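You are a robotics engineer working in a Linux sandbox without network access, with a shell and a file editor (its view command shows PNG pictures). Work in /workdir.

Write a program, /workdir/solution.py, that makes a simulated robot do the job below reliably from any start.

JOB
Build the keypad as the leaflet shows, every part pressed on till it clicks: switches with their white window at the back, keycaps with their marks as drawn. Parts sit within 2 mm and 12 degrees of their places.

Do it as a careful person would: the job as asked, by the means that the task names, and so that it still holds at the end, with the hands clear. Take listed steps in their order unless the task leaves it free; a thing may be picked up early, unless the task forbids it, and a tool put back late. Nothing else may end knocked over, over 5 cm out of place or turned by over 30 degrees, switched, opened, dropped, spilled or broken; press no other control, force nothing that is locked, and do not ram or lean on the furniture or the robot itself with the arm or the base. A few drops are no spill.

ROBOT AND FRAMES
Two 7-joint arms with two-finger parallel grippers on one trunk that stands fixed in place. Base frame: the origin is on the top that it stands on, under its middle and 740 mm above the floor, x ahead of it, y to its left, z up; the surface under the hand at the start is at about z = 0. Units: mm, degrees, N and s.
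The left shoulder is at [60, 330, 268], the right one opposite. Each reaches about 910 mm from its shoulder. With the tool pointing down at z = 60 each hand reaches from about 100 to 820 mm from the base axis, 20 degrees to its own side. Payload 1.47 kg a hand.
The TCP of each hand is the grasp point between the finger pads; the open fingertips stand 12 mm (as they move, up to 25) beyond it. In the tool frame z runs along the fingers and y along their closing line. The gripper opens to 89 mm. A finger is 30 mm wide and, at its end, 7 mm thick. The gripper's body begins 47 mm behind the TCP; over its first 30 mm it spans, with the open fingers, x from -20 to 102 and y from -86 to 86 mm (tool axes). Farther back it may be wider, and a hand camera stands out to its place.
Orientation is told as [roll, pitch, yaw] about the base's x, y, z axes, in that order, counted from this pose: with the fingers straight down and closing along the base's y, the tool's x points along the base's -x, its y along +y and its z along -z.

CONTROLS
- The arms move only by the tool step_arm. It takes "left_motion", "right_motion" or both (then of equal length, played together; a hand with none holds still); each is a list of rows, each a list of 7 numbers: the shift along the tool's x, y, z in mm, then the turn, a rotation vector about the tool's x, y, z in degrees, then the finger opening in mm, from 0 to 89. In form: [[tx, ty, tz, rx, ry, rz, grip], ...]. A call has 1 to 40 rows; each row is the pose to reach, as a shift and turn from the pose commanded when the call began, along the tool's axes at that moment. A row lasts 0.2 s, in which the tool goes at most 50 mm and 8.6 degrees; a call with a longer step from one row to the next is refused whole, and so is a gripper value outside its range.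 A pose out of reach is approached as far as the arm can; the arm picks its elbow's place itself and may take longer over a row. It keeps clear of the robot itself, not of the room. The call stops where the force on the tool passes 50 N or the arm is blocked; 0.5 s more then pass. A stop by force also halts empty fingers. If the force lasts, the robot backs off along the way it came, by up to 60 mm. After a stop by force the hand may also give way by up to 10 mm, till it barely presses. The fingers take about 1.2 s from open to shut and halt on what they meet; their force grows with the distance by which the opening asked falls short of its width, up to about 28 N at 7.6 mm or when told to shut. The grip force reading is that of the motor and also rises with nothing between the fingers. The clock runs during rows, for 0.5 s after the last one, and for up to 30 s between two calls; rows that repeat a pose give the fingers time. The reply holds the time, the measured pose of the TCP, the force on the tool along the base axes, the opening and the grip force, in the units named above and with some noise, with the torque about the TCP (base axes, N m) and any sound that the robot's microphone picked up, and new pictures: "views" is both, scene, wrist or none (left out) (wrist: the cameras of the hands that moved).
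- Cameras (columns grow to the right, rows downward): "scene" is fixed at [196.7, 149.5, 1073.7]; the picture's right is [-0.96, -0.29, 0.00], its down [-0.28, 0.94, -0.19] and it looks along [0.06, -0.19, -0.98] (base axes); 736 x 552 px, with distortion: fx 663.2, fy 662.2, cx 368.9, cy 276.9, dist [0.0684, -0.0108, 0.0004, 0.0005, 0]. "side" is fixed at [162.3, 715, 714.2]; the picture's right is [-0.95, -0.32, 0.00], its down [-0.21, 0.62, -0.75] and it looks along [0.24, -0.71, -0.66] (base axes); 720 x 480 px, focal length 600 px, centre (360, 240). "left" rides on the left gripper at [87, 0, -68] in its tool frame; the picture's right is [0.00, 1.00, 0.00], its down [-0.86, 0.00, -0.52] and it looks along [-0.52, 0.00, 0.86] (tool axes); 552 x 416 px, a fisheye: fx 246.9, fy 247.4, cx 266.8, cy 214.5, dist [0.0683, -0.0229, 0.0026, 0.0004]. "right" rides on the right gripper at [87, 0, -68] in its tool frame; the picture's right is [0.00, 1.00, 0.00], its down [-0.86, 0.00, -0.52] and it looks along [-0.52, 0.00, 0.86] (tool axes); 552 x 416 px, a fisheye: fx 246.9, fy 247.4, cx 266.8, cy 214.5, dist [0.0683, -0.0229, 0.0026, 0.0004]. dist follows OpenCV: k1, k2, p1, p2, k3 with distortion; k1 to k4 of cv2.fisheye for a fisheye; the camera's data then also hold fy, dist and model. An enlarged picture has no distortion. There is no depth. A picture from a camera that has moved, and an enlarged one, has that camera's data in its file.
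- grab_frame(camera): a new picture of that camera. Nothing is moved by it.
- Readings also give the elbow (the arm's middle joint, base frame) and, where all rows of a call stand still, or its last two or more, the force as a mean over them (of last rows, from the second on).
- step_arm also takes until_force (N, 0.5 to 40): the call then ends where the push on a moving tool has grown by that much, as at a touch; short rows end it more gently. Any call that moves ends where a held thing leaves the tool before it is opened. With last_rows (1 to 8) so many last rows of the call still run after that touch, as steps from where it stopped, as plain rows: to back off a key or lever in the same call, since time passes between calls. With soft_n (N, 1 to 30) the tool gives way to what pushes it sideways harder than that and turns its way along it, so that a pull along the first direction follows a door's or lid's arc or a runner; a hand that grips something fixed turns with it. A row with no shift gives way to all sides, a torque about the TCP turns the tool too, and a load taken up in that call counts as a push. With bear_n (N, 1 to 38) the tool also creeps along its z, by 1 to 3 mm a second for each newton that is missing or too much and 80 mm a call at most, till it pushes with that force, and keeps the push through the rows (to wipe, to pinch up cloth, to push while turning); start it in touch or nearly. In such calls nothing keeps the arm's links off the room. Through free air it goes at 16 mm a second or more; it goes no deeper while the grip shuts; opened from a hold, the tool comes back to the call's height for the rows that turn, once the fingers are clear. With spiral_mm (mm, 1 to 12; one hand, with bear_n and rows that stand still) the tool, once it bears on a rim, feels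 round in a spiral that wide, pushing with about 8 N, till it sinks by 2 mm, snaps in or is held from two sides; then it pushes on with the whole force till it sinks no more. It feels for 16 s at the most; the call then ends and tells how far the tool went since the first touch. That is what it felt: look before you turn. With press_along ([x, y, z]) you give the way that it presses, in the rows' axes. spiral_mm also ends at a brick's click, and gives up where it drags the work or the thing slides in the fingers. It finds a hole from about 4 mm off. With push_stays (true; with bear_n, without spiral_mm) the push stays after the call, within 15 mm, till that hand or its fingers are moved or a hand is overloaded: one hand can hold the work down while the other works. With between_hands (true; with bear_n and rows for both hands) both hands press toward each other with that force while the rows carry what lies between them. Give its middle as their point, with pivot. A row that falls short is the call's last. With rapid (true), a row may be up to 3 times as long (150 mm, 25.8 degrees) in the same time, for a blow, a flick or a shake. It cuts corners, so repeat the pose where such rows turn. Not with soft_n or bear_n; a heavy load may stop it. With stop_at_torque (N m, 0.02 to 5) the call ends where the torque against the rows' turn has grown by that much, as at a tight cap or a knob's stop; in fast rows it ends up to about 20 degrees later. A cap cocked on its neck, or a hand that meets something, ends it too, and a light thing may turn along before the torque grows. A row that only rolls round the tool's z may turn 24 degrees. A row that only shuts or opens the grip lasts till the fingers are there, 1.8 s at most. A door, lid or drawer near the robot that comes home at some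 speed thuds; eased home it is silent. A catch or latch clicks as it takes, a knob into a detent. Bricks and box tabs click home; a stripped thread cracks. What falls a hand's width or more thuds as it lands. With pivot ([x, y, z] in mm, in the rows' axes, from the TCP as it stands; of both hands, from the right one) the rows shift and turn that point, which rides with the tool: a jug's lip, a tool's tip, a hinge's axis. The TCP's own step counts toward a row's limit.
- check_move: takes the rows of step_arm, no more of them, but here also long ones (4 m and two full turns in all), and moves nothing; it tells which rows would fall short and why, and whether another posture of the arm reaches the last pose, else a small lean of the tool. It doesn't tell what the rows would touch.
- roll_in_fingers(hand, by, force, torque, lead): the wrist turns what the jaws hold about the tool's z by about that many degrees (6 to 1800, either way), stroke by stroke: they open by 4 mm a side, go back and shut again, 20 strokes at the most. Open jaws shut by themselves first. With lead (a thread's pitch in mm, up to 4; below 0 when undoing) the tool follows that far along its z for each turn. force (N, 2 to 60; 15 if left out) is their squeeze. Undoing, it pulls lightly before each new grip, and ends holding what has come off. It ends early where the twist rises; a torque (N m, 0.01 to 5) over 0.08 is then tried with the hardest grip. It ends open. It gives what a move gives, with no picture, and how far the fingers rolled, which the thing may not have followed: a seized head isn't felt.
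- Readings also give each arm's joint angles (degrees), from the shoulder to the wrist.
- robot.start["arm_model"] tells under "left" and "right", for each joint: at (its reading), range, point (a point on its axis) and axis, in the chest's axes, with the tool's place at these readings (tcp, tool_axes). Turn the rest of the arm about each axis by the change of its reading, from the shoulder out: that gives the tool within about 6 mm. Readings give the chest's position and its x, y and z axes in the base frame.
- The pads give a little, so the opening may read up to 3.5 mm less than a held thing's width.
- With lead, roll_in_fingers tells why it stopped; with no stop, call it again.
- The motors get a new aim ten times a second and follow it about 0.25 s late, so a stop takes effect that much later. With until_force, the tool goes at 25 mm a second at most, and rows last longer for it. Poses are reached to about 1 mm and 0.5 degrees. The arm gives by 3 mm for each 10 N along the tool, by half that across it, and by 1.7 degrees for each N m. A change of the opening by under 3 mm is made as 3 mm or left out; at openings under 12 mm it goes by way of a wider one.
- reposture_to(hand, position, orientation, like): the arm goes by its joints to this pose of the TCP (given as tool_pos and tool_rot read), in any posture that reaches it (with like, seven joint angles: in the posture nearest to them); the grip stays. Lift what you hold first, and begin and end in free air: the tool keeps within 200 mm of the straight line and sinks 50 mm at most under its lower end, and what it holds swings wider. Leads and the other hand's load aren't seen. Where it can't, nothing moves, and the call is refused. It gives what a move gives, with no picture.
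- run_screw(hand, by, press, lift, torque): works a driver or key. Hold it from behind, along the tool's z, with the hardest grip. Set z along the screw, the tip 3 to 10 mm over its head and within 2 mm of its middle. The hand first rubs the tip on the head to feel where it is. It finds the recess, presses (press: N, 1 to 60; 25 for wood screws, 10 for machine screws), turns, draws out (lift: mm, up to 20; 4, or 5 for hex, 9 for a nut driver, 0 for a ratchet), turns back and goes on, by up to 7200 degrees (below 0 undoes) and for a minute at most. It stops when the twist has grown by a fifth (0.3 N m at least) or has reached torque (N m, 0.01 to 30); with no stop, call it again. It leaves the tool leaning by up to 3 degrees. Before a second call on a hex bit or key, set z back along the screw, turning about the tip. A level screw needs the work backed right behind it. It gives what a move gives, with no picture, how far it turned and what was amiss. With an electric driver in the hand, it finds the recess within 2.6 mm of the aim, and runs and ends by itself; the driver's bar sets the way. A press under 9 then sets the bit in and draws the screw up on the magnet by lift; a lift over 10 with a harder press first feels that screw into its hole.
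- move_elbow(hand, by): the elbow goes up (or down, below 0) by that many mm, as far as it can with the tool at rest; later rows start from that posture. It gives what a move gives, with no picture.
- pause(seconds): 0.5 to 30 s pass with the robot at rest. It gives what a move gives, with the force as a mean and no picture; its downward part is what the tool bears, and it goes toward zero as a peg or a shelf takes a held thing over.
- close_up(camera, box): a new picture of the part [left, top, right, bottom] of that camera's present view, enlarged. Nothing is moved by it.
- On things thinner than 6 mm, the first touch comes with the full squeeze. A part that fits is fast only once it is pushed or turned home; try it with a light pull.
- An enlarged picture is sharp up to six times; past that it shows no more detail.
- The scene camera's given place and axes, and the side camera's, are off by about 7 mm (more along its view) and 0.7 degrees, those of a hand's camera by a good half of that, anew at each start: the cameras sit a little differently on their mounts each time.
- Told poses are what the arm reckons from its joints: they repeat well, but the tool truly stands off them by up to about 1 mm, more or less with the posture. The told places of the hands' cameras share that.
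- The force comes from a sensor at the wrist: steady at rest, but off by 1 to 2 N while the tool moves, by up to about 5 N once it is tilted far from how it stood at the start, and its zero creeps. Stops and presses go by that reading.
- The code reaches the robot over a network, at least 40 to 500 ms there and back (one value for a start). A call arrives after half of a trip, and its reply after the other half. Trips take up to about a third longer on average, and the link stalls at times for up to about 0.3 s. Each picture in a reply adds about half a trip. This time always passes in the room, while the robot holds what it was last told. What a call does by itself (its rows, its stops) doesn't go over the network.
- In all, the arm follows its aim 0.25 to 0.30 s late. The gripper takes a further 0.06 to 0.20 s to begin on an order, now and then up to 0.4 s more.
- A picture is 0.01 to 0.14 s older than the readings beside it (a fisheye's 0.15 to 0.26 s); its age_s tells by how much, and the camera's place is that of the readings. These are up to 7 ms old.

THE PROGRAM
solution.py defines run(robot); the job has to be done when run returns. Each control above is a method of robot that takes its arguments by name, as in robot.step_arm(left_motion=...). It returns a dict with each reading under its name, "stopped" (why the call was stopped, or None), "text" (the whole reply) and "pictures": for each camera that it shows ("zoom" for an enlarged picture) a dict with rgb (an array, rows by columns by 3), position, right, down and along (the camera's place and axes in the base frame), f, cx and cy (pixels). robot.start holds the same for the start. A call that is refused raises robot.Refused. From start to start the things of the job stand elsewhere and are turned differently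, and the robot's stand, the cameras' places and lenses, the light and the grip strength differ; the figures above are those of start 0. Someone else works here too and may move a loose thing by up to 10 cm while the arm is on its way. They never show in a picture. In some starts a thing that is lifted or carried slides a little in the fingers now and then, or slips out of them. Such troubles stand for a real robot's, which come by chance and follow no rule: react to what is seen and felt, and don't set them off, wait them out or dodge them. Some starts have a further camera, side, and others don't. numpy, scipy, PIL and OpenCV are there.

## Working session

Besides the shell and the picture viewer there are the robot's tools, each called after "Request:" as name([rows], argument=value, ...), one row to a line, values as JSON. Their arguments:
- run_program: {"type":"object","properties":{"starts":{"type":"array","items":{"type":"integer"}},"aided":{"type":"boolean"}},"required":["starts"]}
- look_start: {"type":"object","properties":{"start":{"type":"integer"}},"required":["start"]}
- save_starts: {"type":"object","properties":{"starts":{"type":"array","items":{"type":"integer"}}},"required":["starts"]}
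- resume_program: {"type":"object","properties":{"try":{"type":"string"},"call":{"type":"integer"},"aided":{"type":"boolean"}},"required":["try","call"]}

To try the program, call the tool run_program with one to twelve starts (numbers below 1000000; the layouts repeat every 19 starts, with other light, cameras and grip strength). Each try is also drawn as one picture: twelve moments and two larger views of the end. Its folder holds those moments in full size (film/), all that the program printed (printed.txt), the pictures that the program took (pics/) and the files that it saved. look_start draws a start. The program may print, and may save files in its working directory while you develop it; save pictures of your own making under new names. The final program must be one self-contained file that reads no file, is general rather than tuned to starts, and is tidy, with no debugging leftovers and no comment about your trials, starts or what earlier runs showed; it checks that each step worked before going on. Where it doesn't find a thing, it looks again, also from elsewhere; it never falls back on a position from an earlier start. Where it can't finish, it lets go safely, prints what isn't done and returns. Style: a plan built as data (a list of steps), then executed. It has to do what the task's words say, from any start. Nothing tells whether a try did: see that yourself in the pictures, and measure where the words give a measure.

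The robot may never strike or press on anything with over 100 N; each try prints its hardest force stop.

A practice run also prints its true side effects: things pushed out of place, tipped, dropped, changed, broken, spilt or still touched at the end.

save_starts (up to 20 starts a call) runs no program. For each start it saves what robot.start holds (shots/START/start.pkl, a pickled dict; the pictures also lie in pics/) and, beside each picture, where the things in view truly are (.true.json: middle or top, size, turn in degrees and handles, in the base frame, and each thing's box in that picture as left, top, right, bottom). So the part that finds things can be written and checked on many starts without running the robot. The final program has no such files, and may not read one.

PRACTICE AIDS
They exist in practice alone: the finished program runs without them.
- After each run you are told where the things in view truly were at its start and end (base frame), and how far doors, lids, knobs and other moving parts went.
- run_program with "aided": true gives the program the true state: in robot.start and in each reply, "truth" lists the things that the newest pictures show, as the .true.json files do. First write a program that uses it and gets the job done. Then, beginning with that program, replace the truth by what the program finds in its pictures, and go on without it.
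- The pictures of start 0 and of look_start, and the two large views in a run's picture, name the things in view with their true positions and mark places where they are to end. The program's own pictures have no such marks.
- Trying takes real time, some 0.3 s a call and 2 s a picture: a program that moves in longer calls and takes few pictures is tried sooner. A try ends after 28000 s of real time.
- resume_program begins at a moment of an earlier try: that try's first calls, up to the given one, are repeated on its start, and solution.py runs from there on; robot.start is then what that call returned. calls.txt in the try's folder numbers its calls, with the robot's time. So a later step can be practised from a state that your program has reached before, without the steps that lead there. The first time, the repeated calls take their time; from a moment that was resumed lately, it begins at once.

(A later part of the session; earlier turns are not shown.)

```bash
cd /workdir; cat src/s9_build.py; cat dev/hook.py dev/build.py
```

```text
from s8_grips import *

# ----------------------------------------------------------------------------------------------
# The plan
# ----------------------------------------------------------------------------------------------


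@dataclass
class Step:
    kind: str
    place: tuple  # of the part's own origin, in the case's frame
    mouth: float  # how far above its place the part rests when it misses its hole
    catch: float  # how far above its place it rests before it clicks


CAPS = ["red cap", "white cap", "blue cap", "yellow cap", "grey cap", "green cap"]
PLAN = [
    *[Step("switch", (*at, 0.0), 5.3, 1.0) for at in KEY_PLACES],
    Step("display", (-32.0, 44.0, 11.2), 5.5, 1.0),
    Step("controller", (40.0, 30.0, 11.0), 5.6, 1.0),
    *[Step(cap, (*at, 6.8), 3.5, 1.0) for cap, at in zip(CAPS, KEY_PLACES)],
    *[Step("knob", (*at, 2.5), 10.3, 1.0) for at in SHAFT_PLACES],
]

STATIONS = {"left": [(400, 400), (250, 380), (230, 200), (420, 200), (420, 10), (230, 10)],
            "right": [(250, -380), (420, -350), (420, -170), (230, -170)]}
TRUSTED = 0.55  # the merit from which a fit counts as a sighting
ATTEMPTS = 6  # at each step
FEEL = [(0.0, 0.0)] + [tuple(p) for r, n in ((0.55, 6), (1.1, 10), (1.7, 14)) for p in circle(r, 0, n=n)[:, :2]]


def log(*words):  # dev
    print("   ", *[np.round(w, 2) if isinstance(w, (float, np.floating, np.ndarray)) else w for w in words], flush=True)  # dev


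class Builder:
    """Carries out the plan with both arms."""

    def __init__(self, robot):
        self.bench = Bench()
        self.arms = left, right = [Arm(robot, side, self.bench) for side in STATIONS]
        left.other, right.other = right, left
        self.todo, self.surveys = list(PLAN), 0

    # ---- Looking --------------------------------------------------------------------------------

    def overview(self, arm):
        """Pictures of an arm's half of the bench, from other places each time."""
        views = []
        if not arm.held:
            arm.opening = 89.0
        for station in STATIONS[arm.side]:
            point = np.r_[station, MAT_TOP] + turn(Z, 137 * self.surveys) @ X * (30 if self.surveys else 0)
            eyes = [point + (dx, dy * np.sign(point[1]), 340) for dx, dy in ((0, 0), (60, 0), (0, -60), (60, -110))]
            views += arm.look_from([arm.vantage(point, eyes, arm.tool, tilts=(28,), radius=0)], point, 200)
        return views

    def calibrate(self, arm):
        """Finds where an arm's camera sits, from pictures of the case and of the fingers."""
        for turned in 0, 45, 20:
            point, views = self.bench.case[:3, 3], []
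            for yaw, tilt in (0, 0), (90, 25), (180, 0), (270, 20):
                found = (arm.vantage(point, [point + 230 * turn(Z, a) @ turn(Y, tilt - 26) @ Z], arm.tool, [a], (tilt,), 5)
                         for a in yaw + turned + np.array([0, 30, -30]))
                views += arm.look_from([next(filter(None, found), None)], point, 100)
            case, misfit = calibrate(arm.lens, arm.look(apply(arm.tool, Z * 10), 66), views, self.bench.case)
            log("calibrated", arm.side, len(views), misfit, case[:3, 3], yaw_of(case), tilt_of(case))  # dev
            if misfit < 0.8:
                self.bench.case, arm.lens.mat_colour = flat_pose(*case[:2, 3], PLATE_TOP, yaw_of(case)), mat_colour(views, case)
                return
            self.bench.find_case([views])
        raise Trouble(f"the {arm.side} camera can't be calibrated")

    def inspect(self, point):
        """Looks at a place from three sides, and notes what lies there."""
        for start in 0, 22:
            plans = [(arm, arm.vantages_round(point, start)) for arm in self.arms]
            arm, places = max(plans, key=lambda plan: len(plan[1]) - 0.3 * plan[0].parked
                              - 0.002 * abs(plan[0].linkage.shoulder[1] - point[1]))
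            if not arm.held:
                arm.opening = 89.0
            views = arm.look_from(places, point, 38, [(CASE, self.bench.case)])
            good, kind, T = recognise(views, point) if len(views) > 1 else (0.0, None, None)
            log("inspect", arm.side, len(views), point, kind, good, *([] if T is None else [T[:3, 3], tilt_of(T), yaw_of(T)]))  # dev
            if good > TRUSTED:
                part = Part(kind, T, right_way_round(views, kind, T)[1])
                known = [other.centre for other in self.bench.loose]
                known += [apply(T, shape.centre) for shape, T in self.bench.on_case()]
                if all(np.linalg.norm(part.centre - centre) > 5 for centre in known):
                    self.bench.loose.append(part)
                return True
            if kind is None:
                break
        return False

    def missing(self):
        """The kinds of which fewer parts are known than the plan still needs."""
        known = [part.kind for part in self.bench.loose + [arm.held for arm in self.arms if arm.held]]
        needed = [step.kind for step in self.todo]
        return {kind for kind in needed if known.count(kind) < needed.count(kind)}

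    def take_stock(self):
        """Finds the case, what stands round it and every loose part."""
        bench = self.bench
        halves = [self.overview(arm) for arm in sorted(self.arms, key=lambda arm: arm.parked)]
        views, self.surveys = sum(halves, []), self.surveys + 1
        if not bench.find_case(halves):
            raise Trouble("the case isn't seen")
        for arm in sorted(self.arms, key=lambda arm: arm.parked):
            if arm.lens.mat_colour is None:
                self.calibrate(arm)
        bench.find_fixtures(views)
        if MAT not in bench.fixtures:
            raise Trouble("the mat isn't seen")
        strays = bench.strays(views, bench.measure_room(views), [arm.linkage.shoulder for arm in self.arms])
        log("room", bench.right, bench.left, bench.far, len(bench.fixtures), [(round(s, 2), *p[:2].round().tolist()) for s, p in strays[:24]])  # dev

        def near(part, point, reach):
            return np.linalg.norm((part.centre - point)[:2]) < reach

        bench.loose = [part for part in bench.loose if any(s > 0.06 and near(part, p, 9) for s, p in strays)]
        bench.lumps = []
        for strong in True, False:
            queue = [point for strength, point in strays[:30] if strength > 0.03 and (strength > 0.35) == strong]
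            for point in sorted(queue, key=lambda p: -p[1]) if strong else queue:
                if (strong or self.missing()) and not any(near(part, point, part.shape.radius) for part in bench.loose):
                    if not self.inspect(point) and strong:
                        bench.lumps.append(point)

    def measure_case(self, views):
        """Puts the case where these views show it."""
        bench = self.bench
        for view in views:
            view.blockers += bench.on_case()
        T = fit_pose(views, CASE, bench.case, WIDE[1:] + (0.2, 0.2), bench.case, (9, 9, 2, 0.1, 0.1, 3))
        support = edge_support(views, CASE, T, 0.4)
        log("case", len(views), twist_between(bench.case, T), T[2, 3], support)  # dev
        if support < 0.5:
            raise Trouble("the case isn't where it was")
        bench.case = T

    def measure_held(self, arm):
        """Finds how the part sits between the fingers."""
        part = arm.held
        if arm.gap < arm.width - 3:
            arm.held = None
            raise Trouble(f"the {part.kind} isn't between the fingers")
        before = arm.tool @ part.pose
        views = [arm.look(apply(before, part.shape.centre), part.shape.radius + 12)]
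        spread = np.r_[0.3 + 0.7 * before[2, :3] ** 2, 3, 3, 3]
        T = fit_pose(views, part.shape, before, FINE, before, spread)
        good = merit(views, part.kind, T)
        if good < TRUSTED:
            slid = [shifted(before, -Z * way) @ pose(turn(part.pose[1, :3], angle)) for way in (0, 2, 4) for angle in (0, -12, 12)]
            T = best_fit(views, part.shape, slid, FINE, spread)[0]
            good = merit(views, part.kind, T)
        log("held", arm.gap, twist_between(before, T), good)  # dev
        part.pose = inv(arm.tool) @ T
        return good > 0.4

    # ---- Handling -------------------------------------------------------------------------------

    def take(self, grasp, blockers=()):
        """Looks at a part from two places close by, and shuts the fingers on it."""
        arm, part, hold = grasp.arm, grasp.part, grasp.hold
        arm.set_fingers(grasp.width + 2 * PLAY)
        goal, views = part.pose @ hold, []
        asides = sorted([goal @ pose(p=(0, y, -75)) for y in (-50, 50)], key=lambda T: -T[2, 3]) + [goal @ pose(p=-75 * Z)]
        beside = arm.other.joints if blockers else REST
        first = next((T for T in asides if arm.reaches(T, grasp.joints, beside)), goal @ pose(p=-45 * Z))
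        arm.go(first, grasp.joints, alone=not blockers)
        views.append(arm.look(part.centre, part.shape.radius + 14, blockers))
        arm.reach(goal @ pose(p=-38 * Z))
        views.append(arm.look(part.centre, part.shape.radius + 14, blockers))
        good, T = polished(views, part.kind, part.pose)
        distance, angle = apart(T, part.pose)
        log("refit", good, twist_between(part.pose, T))  # dev
        if good < TRUSTED - 0.1 or distance > 6 or (angle > 12 and part.kind != "knob"):
            raise Trouble(f"the {part.kind} isn't as it was")
        if part.kind == "knob":
            T = T @ pose(turn(Z, -twist_between(part.pose, T)[5]))
        goal = T @ hold
        other, sureness = right_way_round(views, part.kind, T)
        if sureness > max(part.sureness, 0.015):
            T = min((T @ S for S in symmetries(part.kind)), key=lambda choice: apart(choice, other)[1])
        arm.reach(goal @ pose(p=-12 * Z), rest=0)
        arm.move(goal, step=3, until_force=5)
        log("arrived", twist_between(goal, arm.tool), arm.force)  # dev
        if apart(arm.tool, goal)[0] > 2.5:
            arm.move(goal @ pose(p=-30 * Z))
            raise Trouble(f"the fingers met something at the {part.kind}")
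        arm.settle(goal)
        open_at = arm.tool
        arm.set_fingers(0.0)
        log("shut", twist_between(goal, open_at), arm.gap, grasp.width, arm.force)  # dev
        if not -3 < arm.gap - grasp.width < 1.5:
            arm.set_fingers(grasp.width + 2 * PLAY)
            arm.move(goal @ pose(p=-30 * Z))
            raise Trouble(f"the fingers didn't shut on the {part.kind} as they should")
        held = inv(open_at) @ T
        held[1, 3] = inv(hold)[1, 3] if abs(apart(T, goal @ inv(hold))[1]) < 20 else held[1, 3]
        arm.held, arm.width = Part(part.kind, held, max(sureness, part.sureness)), arm.gap

    def pick(self, grasp):
        self.bench.loose.remove(grasp.part)
        log("pick", grasp.arm.side, grasp.part.kind, grasp.part.centre, tilt_of(grasp.part.pose), grasp.cost, grasp.width, apply(grasp.hold, Z * 25.3), grasp.hold[:3, 2])  # dev
        self.take(grasp)
        grasp.arm.move(shifted(grasp.arm.aim, Z * 12), step=4, rest=0)
        grasp.arm.reach(above(grasp.arm.aim))

    def let_go(self, arm):
        """Opens the fingers and draws them straight back."""
        arm.set_fingers(arm.gap + 2 * PLAY)
        arm.held = None
        arm.move(arm.aim @ pose(p=-10 * Z), step=5, rest=0)
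        arm.move(arm.aim @ pose(p=-35 * Z))

    def set_down(self, arm, place, joints):
        """Lowers the part in hand to that pose until it touches, and leaves it there."""
        goal = place @ inv(arm.held.pose)
        arm.go(shifted(goal, Z * 20), joints)
        arm.move(shifted(goal, Z * 2.5), step=4, until_force=5)
        for _ in range(8):
            free = arm.force[2]
            arm.move(shifted(arm.aim, -Z * 0.7), rest=2)
            if arm.force[2] > free + 0.5:
                break
        centre = apply(arm.tool @ arm.held.pose, arm.held.shape.centre)
        log("set down", centre, arm.tool[2, 3] - goal[2, 3], arm.force)  # dev
        self.let_go(arm)
        return centre

    def hand_over(self, giver, T, joints, grasp):
        """The giver holds its part out at T; the other hand takes it."""
        log("handover", giver.side, T[:3, 2], grasp.width, apply(grasp.hold, Z * 25.3), grasp.hold[:3, 2])  # dev
        giver.go(T, joints)
        self.measure_held(giver)
        grasp.part.pose, grasp.part.sureness = giver.tool @ giver.held.pose, giver.held.sureness
        self.take(grasp, [(hand_shape(giver.gap), giver.tool)])
        self.let_go(giver)
        giver.park()

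    def put_back(self, arm):
        """Lays the part in hand on the mat, upright if it can be and else as the hand finds easiest."""
        part = arm.held
        places = standing_places(self.bench, part.kind, 3)
        lying = [pose(R @ part.pose[:3, :3], T[:3, 3]) for T in places for R in [T[:3, :3] @ DOWN]]
        for T in lying:
            lowest = np.vstack([apply(T, part.shape.corners), apply(T @ inv(part.pose), finger_points(arm.gap)) - Z])
            T[2, 3] += MAT_TOP - lowest[:, 2].min()
        found = plan_placing(arm, places) or plan_placing(arm, lying)
        if not found:
            raise Trouble(f"there is no place to lay the {part.kind} down")
        return self.set_down(arm, *found)

    def seats(self, step):
        """The poses in which the part may be fitted."""
        turned = symmetries(step.kind)[::3] if step.kind == "knob" else [pose()]
        return [self.bench.case @ pose(p=step.place) @ S for S in turned]

    def fetch(self, step):
        """Gets a part into a hand in such a way that it can be fitted: gives the arm, the seat and the posture."""
        for _ in range(8):
            arm = next((arm for arm in self.arms if arm.held), None)
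            if arm is None:
                parts = [part for part in self.bench.loose if part.kind == step.kind]
                grasp = plan_pick(self.bench, self.arms, parts, self.seats(step)[::2]) if parts else None
                if not grasp:
                    raise Trouble(f"no {step.kind} can be gripped" if parts else f"no {step.kind} is seen")
                self.pick(grasp)
                continue
            sound = self.measure_held(arm) and arm.held.kind == step.kind
            plumb = sound and -arm.held.pose[2, 2] > math.cos(math.radians(20))
            found = plan_placing(arm, self.seats(step)) if plumb else None
            if found:
                return arm, *found
            upright = plan_placing(arm, standing_places(self.bench, step.kind, 3)) if sound else None
            meeting = plan_handover(self.bench, arm, self.seats(step)[::2]) if sound and not upright else None
            if meeting:
                self.hand_over(arm, *meeting)
            else:
                self.inspect(self.put_back(arm))
        raise Trouble(f"the {step.kind} can't be got into the right grip")

    # ---- Fitting --------------------------------------------------------------------------------

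    def press(self, arm, down, most, depth):
        """Pushes along down, giving way sideways, until a click, so many newtons or so many mm. True for a click."""
        clicks, free, start = arm.clicks, arm.force, arm.tool[:3, 3]
        while arm.clicks == clicks:
            force = arm.force - free
            push, sunk = -force @ down, (arm.tool[:3, 3] - start) @ down
            log("press", sunk, push, force + push * down)  # dev
            if push > most or sunk > depth or not arm.move(
                    shifted(arm.aim, down + 0.12 * (force + push * down)), rest=2):
                break
        log("pressed", arm.clicks > clicks, (arm.tool[:3, 3] - start) @ down, arm.force - free)  # dev
        arm.move(pose(arm.aim[:3, :3], arm.tool[:3, 3]))
        return arm.clicks > clicks

    def insert(self, step, arm, seat, joints):
        """Brings the part in hand over its seat, feels for the hole and pushes it in. True for a click."""
        in_case = inv(self.bench.case) @ seat

        def tool_at(offset, height):
            seat = self.bench.case @ in_case
            aside = arm.tool[:3, :2] @ offset
            return shifted(seat @ pose(p=Z * height) @ inv(arm.held.pose), aside)

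        def height():
            return (inv(self.bench.case @ in_case) @ arm.tool @ arm.held.pose)[2, 3]

        def view_of_case(point, radius):
            return arm.look(point, radius, [(arm.held.shape, arm.tool @ arm.held.pose)])

        arm.go(above(tool_at(FEEL[0], 0), 10), joints)
        high = view_of_case(self.bench.case[:3, 3], 100)
        self.measure_case([high])
        arm.reach(tool_at(FEEL[0], step.mouth + 7))
        if not self.measure_held(arm):
            raise Trouble(f"the {step.kind} has shifted in the fingers")
        self.measure_case([high, view_of_case(seat[:3, 3], 60)])
        for offset in FEEL:
            arm.move(tool_at(offset, step.mouth + 1.2))
            arm.settle(tool_at(offset, step.mouth + 1.2), 0.2)
            free, lead, off = arm.force, arm.aim[:3, 3] - arm.tool[:3, 3], twist_between(tool_at(FEEL[0], step.mouth + 1.2), arm.tool)[:2]
            arm.move(shifted(tool_at(offset, step.mouth - 2.3), lead), step=0.8, rest=2)
            log("peck", np.array(offset), off, twist_between(tool_at(FEEL[0], height()), arm.tool)[:2], height(), (arm.force - free) @ arm.tool[:3, :3])  # dev
            if height() < step.mouth - 1.6 and arm.force[2] - free[2] < 3:
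                break
            arm.move(shifted(arm.aim, Z * 3.5), rest=0)
        else:
            raise Trouble(f"the {step.kind} doesn't go in")
        down = -self.bench.case[:3, 2]
        if height() > step.catch + 2:
            arm.move(shifted(arm.aim, down * (height() - step.catch - 1)), step=1, rest=2, until_force=5)
        clicked = self.press(arm, down, 17, height() + 2)
        log("height", height(), twist_between(tool_at(FEEL[0], height()), arm.tool)[:2])  # dev
        self.let_go(arm)
        return clicked

    def push_home(self, step, part):
        """Presses on a part that sits in its seat with the shut fingers' tips. True for a click."""
        seat = self.bench.case @ pose(p=step.place)
        top = max(solid.corners[:, 2].max() for solid in part.shape.solids if np.abs(solid.corners[:, 0]).min() < 8)
        goals = [seat @ pose(turn(Z, yaw) @ DOWN, push_line(step.kind) + Z * (top + fingertip(0))) for yaw in (90, 270)]
        choices = [(cost + arm.parked, joints, arm, T) for arm in self.arms for T in goals for cost, joints in [effort(arm, T, 0)]]
        _, joints, arm, goal = min(choices, key=lambda choice: choice[0])
        if joints is None:
            raise Trouble(f"no hand reaches the {step.kind}")
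        proud = max(0.0, (inv(seat) @ part.pose)[2, 3])
        arm.set_fingers(0.0)
        arm.go(goal @ pose(p=-Z * (proud + 10)), joints)
        arm.move(goal @ pose(p=-Z * (proud + 1.5)), step=3, rest=2)
        clicked = self.press(arm, goal[:3, 2], 32, proud + 4)
        arm.reach(goal @ pose(p=-45 * Z))
        return arm, clicked

    def look_at_seat(self, step, arm):
        """The part as it sits in its seat, or None."""
        seat, shape = self.bench.case @ pose(p=step.place), SHAPES[step.kind]
        arm.opening = 60.0
        arm.reach(arm.aim)
        views = [arm.look(apply(seat, shape.centre), shape.radius + 25, [(CASE, self.bench.case), *self.bench.on_case()])]
        T, _ = best_fit(views, shape, [seat @ pose(p=Z * z) for z in (0, 2, 4)], FINE, (0.3, 0.3, 4, 3, 3, 3))
        good = merit(views, step.kind, T)
        log("seated", twist_between(seat, T), good)  # dev
        return Part(step.kind, T) if good > TRUSTED - 0.1 and np.linalg.norm(twist_between(seat, T)[:2]) < 2 else None

    def fit(self, step):
        """One attempt at a step."""
        seat = self.bench.case @ pose(p=step.place)
        part = next((part for part in self.bench.loose if part.kind == step.kind and tilt_of(part.pose) < 12
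                     and np.linalg.norm(twist_between(seat, part.pose)[:3]) < step.mouth - 1), None)
        clicked = False
        if part:
            self.bench.loose.remove(part)
        else:
            arm, *target = self.fetch(step)
            clicked = self.insert(step, arm, *target)
            part = self.look_at_seat(step, arm)
        if part and not clicked:
            arm, clicked = self.push_home(step, part)
            part = self.look_at_seat(step, arm)
        if not part or (inv(self.bench.case) @ part.pose)[2, 3] - step.place[2] > (1.5 if clicked else 0.5):
            raise Trouble(f"the {step.kind} isn't home")
        self.bench.fitted.append(Part(step.kind, pose(p=step.place)))

    def build(self):
        """Works through the plan; after any trouble it takes stock anew before it tries again."""
        failures, unsure = 0, True
        while self.todo and failures < ATTEMPTS:
            try:
                if unsure:
                    self.take_stock()
                log("==== step", self.todo[0].kind, self.todo[0].place)  # dev
                self.fit(self.todo[0])
                self.todo.pop(0)
                failures, unsure = 0, False
            except Trouble as trouble:
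                print(f"Trouble: {trouble}.")
                failures, unsure = failures + 1, True

    def finish(self):
        """Lays down what is still held, and takes the hands away."""
        for arm in sorted(self.arms, key=lambda arm: not arm.held):
            try:
                if arm.held:
                    self.put_back(arm)
                arm.park()
            except Trouble as trouble:
                print(f"Trouble: {trouble}.")


def run(robot):
    builder = Builder(robot)
    builder.build()
    builder.finish()
    for step in builder.todo:
        print(f"Not done: the {step.kind} at {step.place[0]:.0f}, {step.place[1]:.0f} mm from the case's middle.")
    if not builder.todo:
        print("The keypad is built.")
np.set_printoptions(suppress=True, linewidth=250, precision=2)
import pickle, time, traceback, sys
_run, _look, _META = run, Arm.look, []
def _spy(self, point, radius, blockers=()):
    v = _look(self, point, radius, blockers)
    _META.append(dict(side=self.side, f=v.f, cx=v.middle[0] + .5, cy=v.middle[1] + .5, tool=v.tool, gap=self.gap, mount=self.lens.mount.copy(), mat=self.lens.mat_colour,
                      point=point, radius=radius, by=sys._getframe(1).f_code.co_name, held=self.held and (self.held.kind, self.held.pose.copy()), case=self.room.case))
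    return v
Arm.look = _spy
_took = Arm.took
def _spy2(self, reply, aim):
    odd = [l for l in reply['text'].splitlines() if not re.match(r'(left|right)_|time_s|chest|heard: snap$|pictures?|$', l)]
    if odd or reply['stopped']: print('REPLY', self.side, round(reply['time_s']), reply['stopped'], odd)
    return _took(self, reply, aim)
Arm.took = _spy2
_LOG = open('log.txt', 'w')
def print(*a, **k): _LOG.write(f'{len(_META):3d} ' + ' '.join(str(x) for x in a).strip() + '\n'); _LOG.flush()
def run(robot):
    try: _run(robot)
    except BaseException: _LOG.write(traceback.format_exc()); raise
    finally:
        pickle.dump(_META, open('meta.pkl', 'wb')); _LOG.close()
        L = open('log.txt').readlines()
        for l in [l for l in L if 'Trouble' in l][:4] + [l for l in L if re.search('Not done|built|Error', l)][:1]: sys.stdout.write(l[:90].rstrip() + '\n')
import re, sys, glob
def build(extra=None, upto='s9', out='/workdir/solution.py'):
    parts=[]
    for f in sorted(glob.glob('/workdir/src/s*.py')):
        if f.split('/')[-1][:2] > upto: continue
        t=re.sub(r'^from s\d\w* import \*\n+', '', open(f).read(), flags=re.M); parts.append(t.rstrip('\n')+'\n')
    for e in extra or []: parts.append(re.sub(r'^from s\d\w* import \*\n+', '', open(e).read(), flags=re.M))
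    open(out,'w').write('\n\n'.join(parts))
if __name__=='__main__': build(sys.argv[2:], sys.argv[1])
```

```bash
cd /workdir; (cd src; git add -A; git commit -qm ctx4; git status --short); cut -c1-230 runs/016_start17/log.txt | grep -v "press " | head -150
```

```text
 15 calibrated right 4 0.41 [357.08 -41.04  29.1 ] -89.82 0.3
 20 calibrated left 4 0.1 [358.54 -40.12  29.94] -89.68 0.13
 20 room -634.5 556.5 532.5 3 [(np.float64(0.97), 388.0, 270.0), (np.float64(0.93), 290.0, -326.0), (np.float64(0.93), 428.0, -360.0), (np.float64(0.92), 474.0, -158.0), (np.float64(0.92), 422.0, -276.0), (np.float64(0.92), 488.0,
 23 inspect left 3 [388.5 270.   13. ] controller 0.81 [386.91 268.08  15.83] 0.71 45.57
 26 inspect left 3 [385.5 222.   13. ] switch 0.78 [385.43 221.92  16.11] 0.22 152.32
 29 inspect left 3 [220.5 148.5  13. ] switch 0.83 [221.5  147.87  16.04] 0.28 -111.91
 32 inspect left 3 [487.5  88.5  13. ] display 0.88 [494.82  85.94  12.48] 30.62 159.93
 35 inspect left 3 [273.   79.5  13. ] switch 0.81 [273.73  78.28  15.98] 0.23 -94.46
 38 inspect left 3 [408.   64.5  13. ] switch 0.79 [407.84  64.14  15.96] 0.21 128.55
 41 inspect right 3 [ 258. -135.   13.] white cap 0.57 [ 259.09 -134.72    8.46] 0.49 94.64
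 44 inspect right 3 [ 358.5 -147.    13. ] grey cap 0.78 [ 357.86 -146.94    8.25] 0.52 25.69
 47 inspect right 3 [ 474.  -157.5   13. ] knob 0.71 [ 473.05 -157.25    7.99] 1.24 167.56
 50 inspect right 3 [ 342.  -217.5   13. ] red cap 0.63 [ 342.96 -216.7     9.51] 1.24 -165.25
 53 inspect right 3 [ 255.  -253.5   13. ] green cap 0.63 [ 252.82 -252.15    9.1 ] 1.32 -1.13
 56 inspect right 3 [ 421.5 -276.    13. ] blue cap 0.77 [ 423.47 -275.77    7.62] 1.76 -47.68
 59 inspect right 3 [ 289.5 -325.5   13. ] yellow cap 0.67 [ 290.75 -325.25    7.05] 0.68 142.67
 62 inspect right 3 [ 427.5 -360.    13. ] knob 0.66 [ 429.24 -355.97    6.94] 1.42 152.16
 65 inspect left 3 [352.5 163.5  23. ] switch 0.83 [352.32 165.01  18.1 ] 0.31 0.31
 68 inspect right 3 [ 357.  -121.5   13. ] grey cap 0.75 [ 346.89 -116.47   10.82] 66.67 90.71
 71 inspect left 3 [279.  214.5  23. ] switch 0.83 [281.88 214.74  18.09] 0.24 0.28
 71 ==== step switch (-51.05, 2.0, 0.0)
 71 pick left switch [407.85  64.14  17.11] 0.21 2.64 14.3 [0.   0.   2.03] [ 0.  0. -1.]
 73 refit 0.86 [-0.12 -0.27 -0.14  0.21  0.5  -0.19]
 73 arrived [-0.   -0.25  0.45  0.01 -0.05 -0.05] [ 0.3 -0.3 -0.2]
 73 shut [-0.3  -0.37 -0.55  0.01 -0.05 -0.05] 14.0 14.3 [ 0.05 -0.01 -0.4 ]
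 74 held 14.0 [-0.01 -0.03  0.34  0.36 -2.   -0.66] 0.85
 75 case 1 [-0.23  0.09  0.26  0.06  0.03 -0.06] 30.26 0.78
 76 held 14.0 [ 0.04 -0.04 -0.   -0.39 -0.25  0.3 ] 0.84
 77 case 2 [ 0.1  -0.09 -0.27  0.05 -0.07 -0.02] 30.0 0.8
 77 peck [0. 0.] [-0.03 -0.17] [-0.24  0.03] 3.01 [-0.04 -0.45  0.13]
 77 pressed True 1.7 [-2.29  2.51 12.29]
 77 height 0.31 [ 0.16 -0.17]
 78 seated [-0.01  0.12  0.37  0.19 -0.1   0.47] 0.85
 78 ==== step switch (-32.0, 2.0, 0.0)
 78 pick left switch [273.73  78.28  17.13] 0.23 2.73 14.38 [4.5  0.   1.53] [ 0.  0. -1.]
 80 refit 0.85 [ 0.13 -0.05  0.07  0.11  0.01 -0.07]
 80 arrived [ 0.04  0.03 -0.04  0.18 -0.04 -0.03] [ 0.5 -0.2 -0.3]
 80 shut [ 0.04  0.03 -0.04  0.18 -0.04 -0.03] 14.0 14.38 [ 0.37 -0.18 -0.2 ]
 81 held 14.0 [ 0.   -0.11 -0.26  0.14 -0.31 -0.12] 0.83
 82 case 1 [ 0.47  0.03 -0.16  0.02 -0.02  0.07] 29.83 0.72
 83 held 14.0 [-0.02 -0.03  0.01 -0.25  0.03 -0.29] 0.84
 84 case 2 [-0.17 -0.05 -0.04 -0.01 -0.09  0.03] 29.79 0.72
 84 peck [0. 0.] [0.1 0.2] [-0.18 -0.71] 4.07 [-0.17  0.65 -0.71]
 84 peck [0.55 0.  ] [ 0.8  -0.09] [-0.09 -0.01] 2.27 [-0.14  0.07 -0.21]
 84 pressed True 2.1 [-1.51  2.19 11.07]
 84 height 0.27 [-0.28  0.18]
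 85 seated [-0.13  0.08  0.85 -0.08 -0.14  0.14] 0.82
 85 ==== step switch (-12.95, 2.0, 0.0)
 85 pick left switch [281.88 214.74  19.24] 0.24 3.42 14.3 [6.   0.   2.03] [ 0.  0. -1.]
 87 refit 0.79 [ 0.58 -0.3  -0.24 -0.43 -1.69  0.07]
 87 arrived [-0.1  -0.29 -0.16  0.09  0.18  0.25] [ 0.1 -0.2 -0.4]
 87 shut [ 0.   -0.49 -0.16  0.09  0.18  0.25] 14.4 14.3 [ 0.11  0.   -0.36]
 88 held 14.4 [ 0.13 -0.01  0.59  1.28 -0.05 -1.02] 0.82
 89 case 1 [-0.13  0.07 -0.12  0.02  0.07 -0.07] 29.67 0.71
 90 held 14.0 [ 0.03 -0.   -0.08  0.04  0.8   0.16] 0.85
 91 case 2 [ 0.09 -0.03 -0.04  0.02  0.08 -0.  ] 29.63 0.74
 91 peck [0. 0.] [-0.03 -0.08] [ 0.17 -0.08] 3.31 [ 0.13 -0.01  0.03]
 91 pressed True 1.4 [-2.25  1.86 11.92]
 91 height 0.4 [-0.13  0.11]
 92 seated [-0.05 -0.06  1.14 -0.06 -0.07  0.34] 0.83
 92 ==== step switch (-51.05, -40.9, 0.0)
 92 pick left switch [352.32 165.    19.25] 0.31 2.74 14.3 [0.   0.   2.03] [ 0.  0. -1.]
 94 refit 0.78 [ 0.16 -0.45 -0.16 -0.15 -0.17  0.06]
 94 arrived [-0.1   0.33 -0.54  0.04 -0.05  0.17] [ 0.1  0.  -0.5]
 94 shut [ 0.91 -0.86  0.56  0.04 -0.05  0.17] 14.0 14.3 [ 0.74  0.12 -0.19]
 95 held 14.0 [-0.07  0.07 -0.13 -0.05 -0.42 -0.44] 0.85
 96 case 1 [-0.15 -0.19  0.77 -0.1   0.03  0.05] 30.4 0.71
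 97 held 14.0 [-0.05  0.05  0.04  0.02  0.18 -0.07] 0.85
 98 case 2 [-0.09  0.05 -0.29  0.02 -0.12 -0.09] 30.1 0.73
 98 peck [0. 0.] [-0.14 -0.02] [0.25 0.58] 3.48 [-1.19 -1.22 -2.84]
 98 pressed True 3.5 [ 0.22 -0.49 -1.44]
 98 height 0.08 [-0.15  0.07]
 99 seated [0.28 0.16 0.41 0.25 0.02 0.28] 0.83
 99 ==== step switch (-32.0, -40.9, 0.0)
 99 pick right switch [221.51 147.87  17.19] 0.28 3.44 14.38 [4.5  0.   1.53] [ 0.  0. -1.]
101 refit 0.76 [ 1.12 -0.35 -0.35  0.58 -0.85 -0.33]
101 arrived [ 0.15  0.19 -0.29  0.1   0.16 -0.24] [ 0.5 -0.2  0.8]
101 shut [-0.16 -0.34  0.31  0.1   0.16 -0.24] 14.0 14.38 [ 0.43 -0.19  0.69]
102 held 14.0 [ 0.11  0.03 -0.27  0.05 -5.07  0.36] 0.68
102 set down [476.58   4.61  17.17] 0.02 [ 0.14 -0.43  2.79]
105 inspect right 3 [476.58   4.61  17.17] switch 0.78 [477.49   4.25  15.29] 0.9 -135.06
105 pick right switch [477.5    4.24  16.44] 0.9 2.87 14.38 [4.5  0.   1.53] [ 0.  0. -1.]
107 refit 0.79 [-0.04 -0.53  0.23  1.17 -1.29  0.26]
107 arrived [-0.07  0.07  0.23  0.02  0.11  0.11] [ 0.6 -0.1  0.9]
107 shut [-0.07  0.07  0.23  0.02  0.11  0.11] 14.0 14.38 [ 0.62 -0.09  1.01]
108 held 14.0 [ 0.05 -0.07 -0.21 -1.08 -5.81  0.12] 0.71
108 set down [476.57  19.62  16.44] -0.7 [ 0.53 -0.27  1.73]
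111 inspect right 3 [476.57  19.62  16.44] switch 0.77 [477.79  19.6   15.48] 0.6 -135.0
111 pick right switch [477.79  19.62  16.63] 0.6 2.88 14.38 [4.5  0.   1.53] [ 0.  0. -1.]
113 refit 0.86 [ 0.42 -0.74 -1.55 -0.48  0.1  -0.12]
113 arrived [ 0.39  0.15  0.38  0.03 -0.05 -0.12] [ 0.7 -0.1  0.8]
113 shut [ 0.32  0.08  0.78  0.13 -0.05 -0.12] 14.0 14.38 [ 0.46 -0.47  1.83]
114 held 14.0 [-0.04  0.09 -0.43  0.74 -1.17 -0.1 ] 0.59
115 case 1 [ 1.46 -1.24 -0.8   0.07 -0.16 -0.05] 29.31 0.64
116 held 14.0 [-0.03  0.08 -0.2   0.96 -5.77  0.26] 0.72
117 case 2 [-0.05 -0.03 -0.09  0.07 -0.07 -0.05] 29.21 0.61
117 peck [0. 0.] [ 0.38 -0.55] [-0.2  -0.07] 3.43 [ 0.5  -1.6  -1.09]
117 pressed False 2.2 [-3.84 -2.72 18.05]
117 height 1.81 [-0.59  0.33]
118 seated [-0.35  0.15  1.49  0.35 -0.86  0.06] 0.78
118 pressed True 2.8 [-1.16 -1.19  9.05]
119 seated [-0.56 -0.01  1.29 -0.15 -0.01  0.11] 0.8
119 ==== step switch (-12.95, -40.9, 0.0)
119 pick right switch [385.42 221.92  17.26] 0.22 4.46 14.04 [4.5  0.   3.53] [ 0.  0. -1.]
121 refit 0.79 [-0.26  1.29 -2.02  0.33  0.77 -0.04]
121 arrived [ 0.25 -0.2   0.34  0.09 -0.14 -0.02] [0.8 0.1 0.6]
121 shut [ 0.2  -0.28  0.24  0.09 -0.14 -0.02] 9.5 14.04 [1.23 0.51 2.63]
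121 Trouble: the fingers didn't shut on the switch as they should.
131 room -633.0 556.5 532.5 3 [(np.float64(0.97), 388.0, 268.0), (np.float64(0.94), 291.0, -327.0), (np.float64(0.94), 429.0, -360.0), (np.float64(0.92), 474.0, -159.0), (np.float64(0.92), 423.0, -278.0), (np.float64(0.92), 488.0,
134 inspect left 3 [388.5 226.5  13. ] switch 0.85 [387.39 225.74  15.48] 33.11 152.38
134 ==== step switch (-12.95, -40.9, 0.0)
134 pick left switch [387.68 226.3   16.45] 33.11 5.58 14.38 [4.5  0.   1.53] [ 0.  0. -1.]
136 refit 0.85 [-0.28  0.03 -0.46 -0.01 -0.06  0.2 ]
136 arrived [-0.41 -0.33 -8.5  -0.2  -0.09  0.08] [ 0.2 -0.4  1.4]
136 Trouble: the fingers met something at the switch.
146 room -636.0 558.0 532.5 3 [(np.float64(0.96), 388.0, 270.0), (np.float64(0.93), 291.0, -327.0), (np.float64(0.93), 429.0, -360.0), (np.float64(0.92), 423.0, -278.0), (np.float64(0.92), 500.0, 84.0), (np.float64(0.9), 474.0, -1
149 inspect left 3 [387.  226.5  13. ] switch 0.83 [387.48 225.58  15.13] 32.96 152.61
149 ==== step switch (-12.95, -40.9, 0.0)
149 pick left switch [387.76 226.13  16.09] 32.96 5.35 14.38 [4.5  0.   1.53] [ 0.  0. -1.]
151 refit 0.86 [-0.01  0.21 -0.11  0.09 -0.34  0.13]
151 arrived [-1.03 -0.69 -8.91  0.15 -0.11  0.11] [ 0.5 -0.2  1.6]
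151 Trouble: the fingers met something at the switch.
161 room -613.5 558.0 531.0 3 [(np.float64(0.96), 390.0, 270.0), (np.float64(0.93), 429.0, -358.0), (np.float64(0.93), 291.0, -327.0), (np.float64(0.92), 423.0, -278.0), (np.float64(0.91), 474.0, -159.0), (np.float64(0.91), 489.0,
164 inspect left 3 [387.  226.5  13. ] switch 0.84 [387.36 225.76  15.51] 32.78 152.54
164 ==== step switch (-12.95, -40.9, 0.0)
164 pick left switch [387.65 226.31  16.48] 32.78 5.65 14.38 [4.5  0.   1.53] [ 0.  0. -1.]
166 refit 0.86 [ 0.27 -0.04 -0.4   0.51  0.21  0.12]
166 arrived [ 0.1   0.01 -9.12  0.19 -0.11  0.11] [ 0.2 -0.4  1.5]
166 Trouble: the fingers met something at the switch.
176 room -636.0 556.5 532.5 3 [(np.float64(0.96), 390.0, 270.0), (np.float64(0.94), 291.0, -327.0), (np.float64(0.93), 429.0, -360.0), (np.float64(0.92), 423.0, -278.0), (np.float64(0.92), 476.0, -158.0), (np.float64(0.91), 488.0,
179 inspect left 3 [388.5 226.5  13. ] switch 0.84 [387.33 225.5   15.37] 32.9 152.48
179 ==== step switch (-12.95, -40.9, 0.0)
179 pick left switch [387.61 226.06  16.33] 32.9 5.39 14.38 [4.5  0.   1.53] [ 0.  0. -1.]
181 refit 0.87 [ 0.31 -0.14 -0.14  0.44  0.07  0.09]
181 arrived [ 0.3   0.04 -9.22  0.14 -0.17 -0.12] [ 0.7 -0.4  1.4]
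181 Trouble: the fingers met something at the switch.
191 room -634.5 556.5 532.5 3 [(np.float64(0.96), 390.0, 270.0), (np.float64(0.94), 290.0, -327.0), (np.float64(0.93), 428.0, -360.0), (np.float64(0.92), 423.0, -278.0), (np.float64(0.92), 498.0, 84.0), (np.float64(0.9), 474.0, -1
194 inspect left 3 [388.5 226.5  13. ] switch 0.82 [387.23 225.74  15.54] 32.73 152.53
194 ==== step switch (-12.95, -40.9, 0.0)
194 pick left switch [387.52 226.3   16.51] 32.73 5.8 14.38 [4.5  0.   1.53] [ 0.  0. -1.]
196 refit 0.83 [ 0.32  0.05 -0.69  0.58 -2.07  0.09]
196 arrived [ 0.61  0.66 -8.05 -0.18 -0.01 -0.16] [ 0.4 -0.5  1.4]
196 Trouble: the fingers met something at the switch.
196 Not done: the switch at -13, -41 mm from the case's middle.
196 Not done: the display at -32, 44 mm from the case's middle.
196 Not done: the controller at 40, 30 mm from the case's middle.
196 Not done: the red cap at -51, 2 mm from the case's middle.
196 Not done: the white cap at -32, 2 mm from the case's middle.
196 Not done: the blue cap at -13, 2 mm from the case's middle.
196 Not done: the yellow cap at -51, -41 mm from the case's middle.bash: git: command not found
bash: git: command not found
bash: git: command not found
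```

```bash
cd /workdir; cat dev/rr.py dev/lay.py dev/t_grip.py dev/data.py; ls runs/016_start17 | head; tail -5 runs/016_start17/calls.txt | cut -c1-200; ls shots
```

```text
from data import *
from s9_build import *
def runviews(run):
    M=pickle.load(open(run+'/meta.pkl','rb')); F=sorted(glob.glob(run+'/pics/*zoom.png'),key=lambda f:int(f.split('/')[-1].split('_')[0]))
    def get(k):   # k = number in the log (1-based count of pictures taken)
        m=M[k-1]; l=Lens.__new__(Lens); l.mount=m['mount']; l.mat_colour=m['mat']
        v=View(dict(rgb=np.ascontiguousarray(cv2.imread(F[k-1])[...,::-1]),f=m['f'],cx=m['cx'],cy=m['cy']),m['tool'],l,[(hand_shape(m['gap']),m['tool'])]); v.meta=m; return v
    return M,get
if __name__=='__main__':
    run=glob.glob('/workdir/runs/'+sys.argv[1]+'*')[0]; M,get=runviews(run); ks=[int(a) for a in sys.argv[2:]]; ims=[]
    for k in ks:
        v=get(k); m=v.meta; it=[(SHAPES[m['held'][0]],v.tool@m['held'][1])] if m['held'] and m['by']=='measure_held' else []
        ims.append(overlay(v,it))
    mont(ims,min(4,len(ks)),380,False,labels=[f"{k} {M[k-1]['side']} {M[k-1]['by']}" for k in ks])
import json,os
def layout(lay):
    truth=[]; seen=set()
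    for f in ('scene','left','right','side'):
        p=f'/workdir/shots/{lay}/pics/000_{f}.true.json'
        if not os.path.exists(p): continue
        for t in json.load(open(p))['things']:
            if (t['name'], tuple(t['centre'])) not in seen: truth.append(t); seen.add((t['name'], tuple(t['centre'])))
    return truth
if __name__=='__main__':
    for l in range(19):
        T=layout(l); s=f'{l:2d} n={len(T)} '
        for t in T:
            c=t['centre']
            if 'case' in t['name']: s+=f"CASE({c[0]:.0f},{c[1]:.0f},y{t['yaw']:.0f}) "
            elif t['tilt']>3 or c[0]<190 or c[0]>490: s+=f"{t['name'].replace('key ','').replace(' keycap','')[:6]}({c[0]:.0f},{c[1]:.0f},{c[2]:.0f},t{t['tilt']}) "
        print(s)
from data import *
from s8_grips import *
from multiprocessing import Pool
import os
class Fake:
    Refused=Exception
    def __init__(s,lay): s.start=pickle.load(open(f'/workdir/shots/{lay}/start.pkl','rb'))
SEATS=[('switch',(*k,0)) for k in KEY_PLACES]+[('display',(-32,44,11.2)),('controller',(40,30,11))]+[(c+' cap',(*k,6.8)) for c,k in zip('red white blue yellow grey green'.split(),KEY_PLACES)]+[('knob',(*k,2.5)) for k in SHAFT_PLACES]
def bench_of(r):
    f=f'/workdir/dev/bench_{r[-2:]}.pkl'; n=int(r.split('start')[-1]); B=Bench()
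    if not os.path.exists(f):
        t,l,V,C=loadc(r); S=[v for v in V if v.tag[0]=='survey']; B.case=C; B.find_fixtures(S); B.measure_room(S)
        pickle.dump((C,list(B.fixtures.values()),B.cloths,B.right,B.left,B.far),open(f,'wb'))
    B.case,fx,B.cloths,B.right,B.left,B.far=pickle.load(open(f,'rb')); B.fixtures=dict(zip(FIXTURES,fx))
    B.loose=[Part(x[2],x[5]) for x in pickle.load(open('/workdir/dev/rec.pkl','rb')) if x[0]==n]
    rb=Fake(n%19); L,R=Arm(rb,'left',B),Arm(rb,'right',B); L.other,R.other=R,L; L.joints=R.joints=REST
    return n,B,(L,R)
def desc(g):
    h=g.hold; tip=apply(h,(0,0,fingertip(g.width))); T=g.part.pose@h
    return f"{g.arm.side[0]} c{g.cost:.1f} w{g.width:.1f} tip{tip.round(1)} lean{math.degrees(math.acos(-h[2,2])):.0f} ax{'xy'[int(abs(h[1,1])>.7)]} tool{math.degrees(math.acos(-T[2,2])):.0f} J3,5={g.joints[2]:.0f},{g.joints[4]:.0f}"
def job(r):
    cv2.setNumThreads(1); n,B,arms=bench_of(r); o=f'== {n} layout {n%19}\n'
    for kind,at in SEATS:
        seats=[B.case@pose(p=at)@S for S in (symmetries(kind)[::6] if kind=='knob' else [pose()])]; P=[p for p in B.loose if p.kind==kind]; t0=time.time()
        if P:
            g=plan_pick(B,arms,P,seats)
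            if g is None: o+=f'{kind} NO PLAN {[(p.centre.round(),round(tilt_of(p.pose))) for p in P]}\n'; B.loose.remove(P[0])
            else:
                B.loose.remove(g.part); a=g.arm; a.held=Part(kind,inv(g.hold)); a.gap=g.width; s=''
                if -g.hold[2,2]<.93 or not plan_placing(a,seats):
                    if plan_placing(a,standing_places(B,kind,3)): s=' -> SETDOWN'
                    else:
                        h=plan_handover(B,a,seats); s=' -> HAND '+(desc(h[2])+f' giver z{h[0][:3,2].round(1)} J3,5={h[1][2]:.0f},{h[1][4]:.0f}' if h else 'NONE')
                if s or tilt_of(g.part.pose)>5 or g.cost>7 or len(sys.argv)>1: o+=f'{kind[:7]} {g.part.centre[:2].round()} t{tilt_of(g.part.pose):.0f} {desc(g)}{s} {time.time()-t0:.0f}s\n'
                a.held=None; a.gap=89
        B.fitted.append(Part(kind,pose(p=at)))
    return o
if __name__=='__main__':
    R=[r for r in RUNS if len(sys.argv)<2 or r[-2:] in sys.argv[1:]]
    with Pool(2) as p:
        for o in p.imap(job,R): print(o,end='')
import sys,pickle,glob,time; sys.path.insert(0,'/workdir/src'); sys.path.insert(0,'/workdir/dev')
from s6_arm import *
from mont import mont
np.set_printoptions(suppress=True,precision=2,linewidth=200)
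import functools
HS=functools.lru_cache(None)(hand_shape)
def load(run):
    D=pickle.load(open(run+'/data.pkl','rb')); lens={}
    for s,d in D['lens'].items():
        l=Lens.__new__(Lens); l.__dict__.update(d); lens[s]=l
    V=[]
    for v in D['views']:
        w=View(dict(rgb=cv2.imdecode(v['png'],1),f=v['f'],cx=v['cx'],cy=v['cy']),v['tool'],lens[v['side']],[(HS(round(v['gap']*10)/10),v['tool'])])
        w.tag,w.side,w.gap=v['tag'],v['side'],v['gap']; V.append(w)
    return D['truth'],lens,V
def bgr(v): return np.ascontiguousarray(v.rgb[...,::-1])
def loadc(run):
    t,l,V=load(run); M=pickle.load(open('/workdir/dev/mounts.pkl','rb'))
    for s in l: l[s].mount=M[run,s][0]
    C=M[run,'left'][1]
    for s in l: l[s].mat_colour=mat_colour([v for v in V if v.side==s and v.tag[0]=='case'],C)
    return t,l,V,C
RUNS=sorted(glob.glob('/workdir/runs/01[56]_*'))
def overlay(v,items,scale=1,gain=True):
    im=bgr(v)
    if gain: im=(255*np.clip(im/np.percentile(im,99),0,1)**0.7).astype(np.uint8)
    im=cv2.resize(im,None,fx=scale,fy=scale,interpolation=cv2.INTER_CUBIC)
    for sh,T in items:
        i=edges_showing(v,sh,T)
        for p in (v.pixels(apply(T,sh.points[i]))+.5)*scale-.5: cv2.circle(im,tuple(np.int32(p*16)),12,(0,255,0),-1,cv2.LINE_AA,4)
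    return im
calls.txt
film
film.png
log.txt
meta.pkl
pics
printed.txt
solution.py
823 1218.9 s step_arm
824 1220.5 s step_arm
825 1221.7 s step_arm
826 1222.8 s step_arm
827 1224.8 s reposture_to
0
1
10
11
12
13
14
15
16
17
18
2
3
4
5
6
7
8
9
```

```bash
cd /workdir; mkdir -p bak; cp -r src bak/src_ctx4; cd dev; python rr.py 016_start17 132 133 135 136; ls ../runs/016_start17/film; cat ../runs/016_start17/printed.txt | head -30; cat mont.py
```

```text
00_0s.png
01_46s.png
02_90s.png
03_133s.png
04_202s.png
05_283s.png
06_438s.png
07_602s.png
08_783s.png
09_922s.png
10_1082s.png
11_1225s.png
121 Trouble: the fingers didn't shut on the switch as they should.
136 Trouble: the fingers met something at the switch.
151 Trouble: the fingers met something at the switch.
166 Trouble: the fingers met something at the switch.
181 Trouble: the fingers met something at the switch.
196 Trouble: the fingers met something at the switch.
196 Not done: the switch at -13, -41 mm from the case's middle.
196 Not done: the display at -32, 44 mm from the case's middle.
196 Not done: the controller at 40, 30 mm from the case's middle.
196 Not done: the red cap at -51, 2 mm from the case's middle.
196 Not done: the white cap at -32, 2 mm from the case's middle.
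196 Not done: the blue cap at -13, 2 mm from the case's middle.
196 Not done: the yellow cap at -51, -41 mm from the case's middle.
196 Not done: the grey cap at -32, -41 mm from the case's middle.
196 Not done: the green cap at -13, -41 mm from the case's middle.
196 Not done: the knob at 24, -34 mm from the case's middle.
196 Not done: the knob at 54, -34 mm from the case's middle.
import sys, glob, cv2, numpy as np, os
def mont(files, cols=4, size=460, gain=True, out='/workdir/dev/v.png', labels=None):
    ims=[]
    for k,f in enumerate(files):
        im=cv2.imread(f) if isinstance(f,str) else f
        if gain:
            s=np.percentile(im,99); im=(255*np.clip(im/s,0,1)**0.75).astype(np.uint8)
        sc=size/max(im.shape[:2]); im=cv2.resize(im,None,fx=sc,fy=sc,interpolation=cv2.INTER_AREA if sc<1 else cv2.INTER_CUBIC)
        c=np.zeros((size,size,3),np.uint8); c[:im.shape[0],:im.shape[1]]=im[:size,:size]
        lab=labels[k] if labels else (os.path.basename(f)[:-4] if isinstance(f,str) else '')
        cv2.putText(c,lab,(3,14),0,0.5,(0,255,255)); ims.append(c)
    while len(ims)%cols: ims.append(ims[0]*0)
    cv2.imwrite(out,np.vstack([np.hstack(ims[i:i+cols]) for i in range(0,len(ims),cols)]))
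if __name__=='__main__':
    mont(sys.argv[3:],int(sys.argv[1]),int(sys.argv[2]))
```

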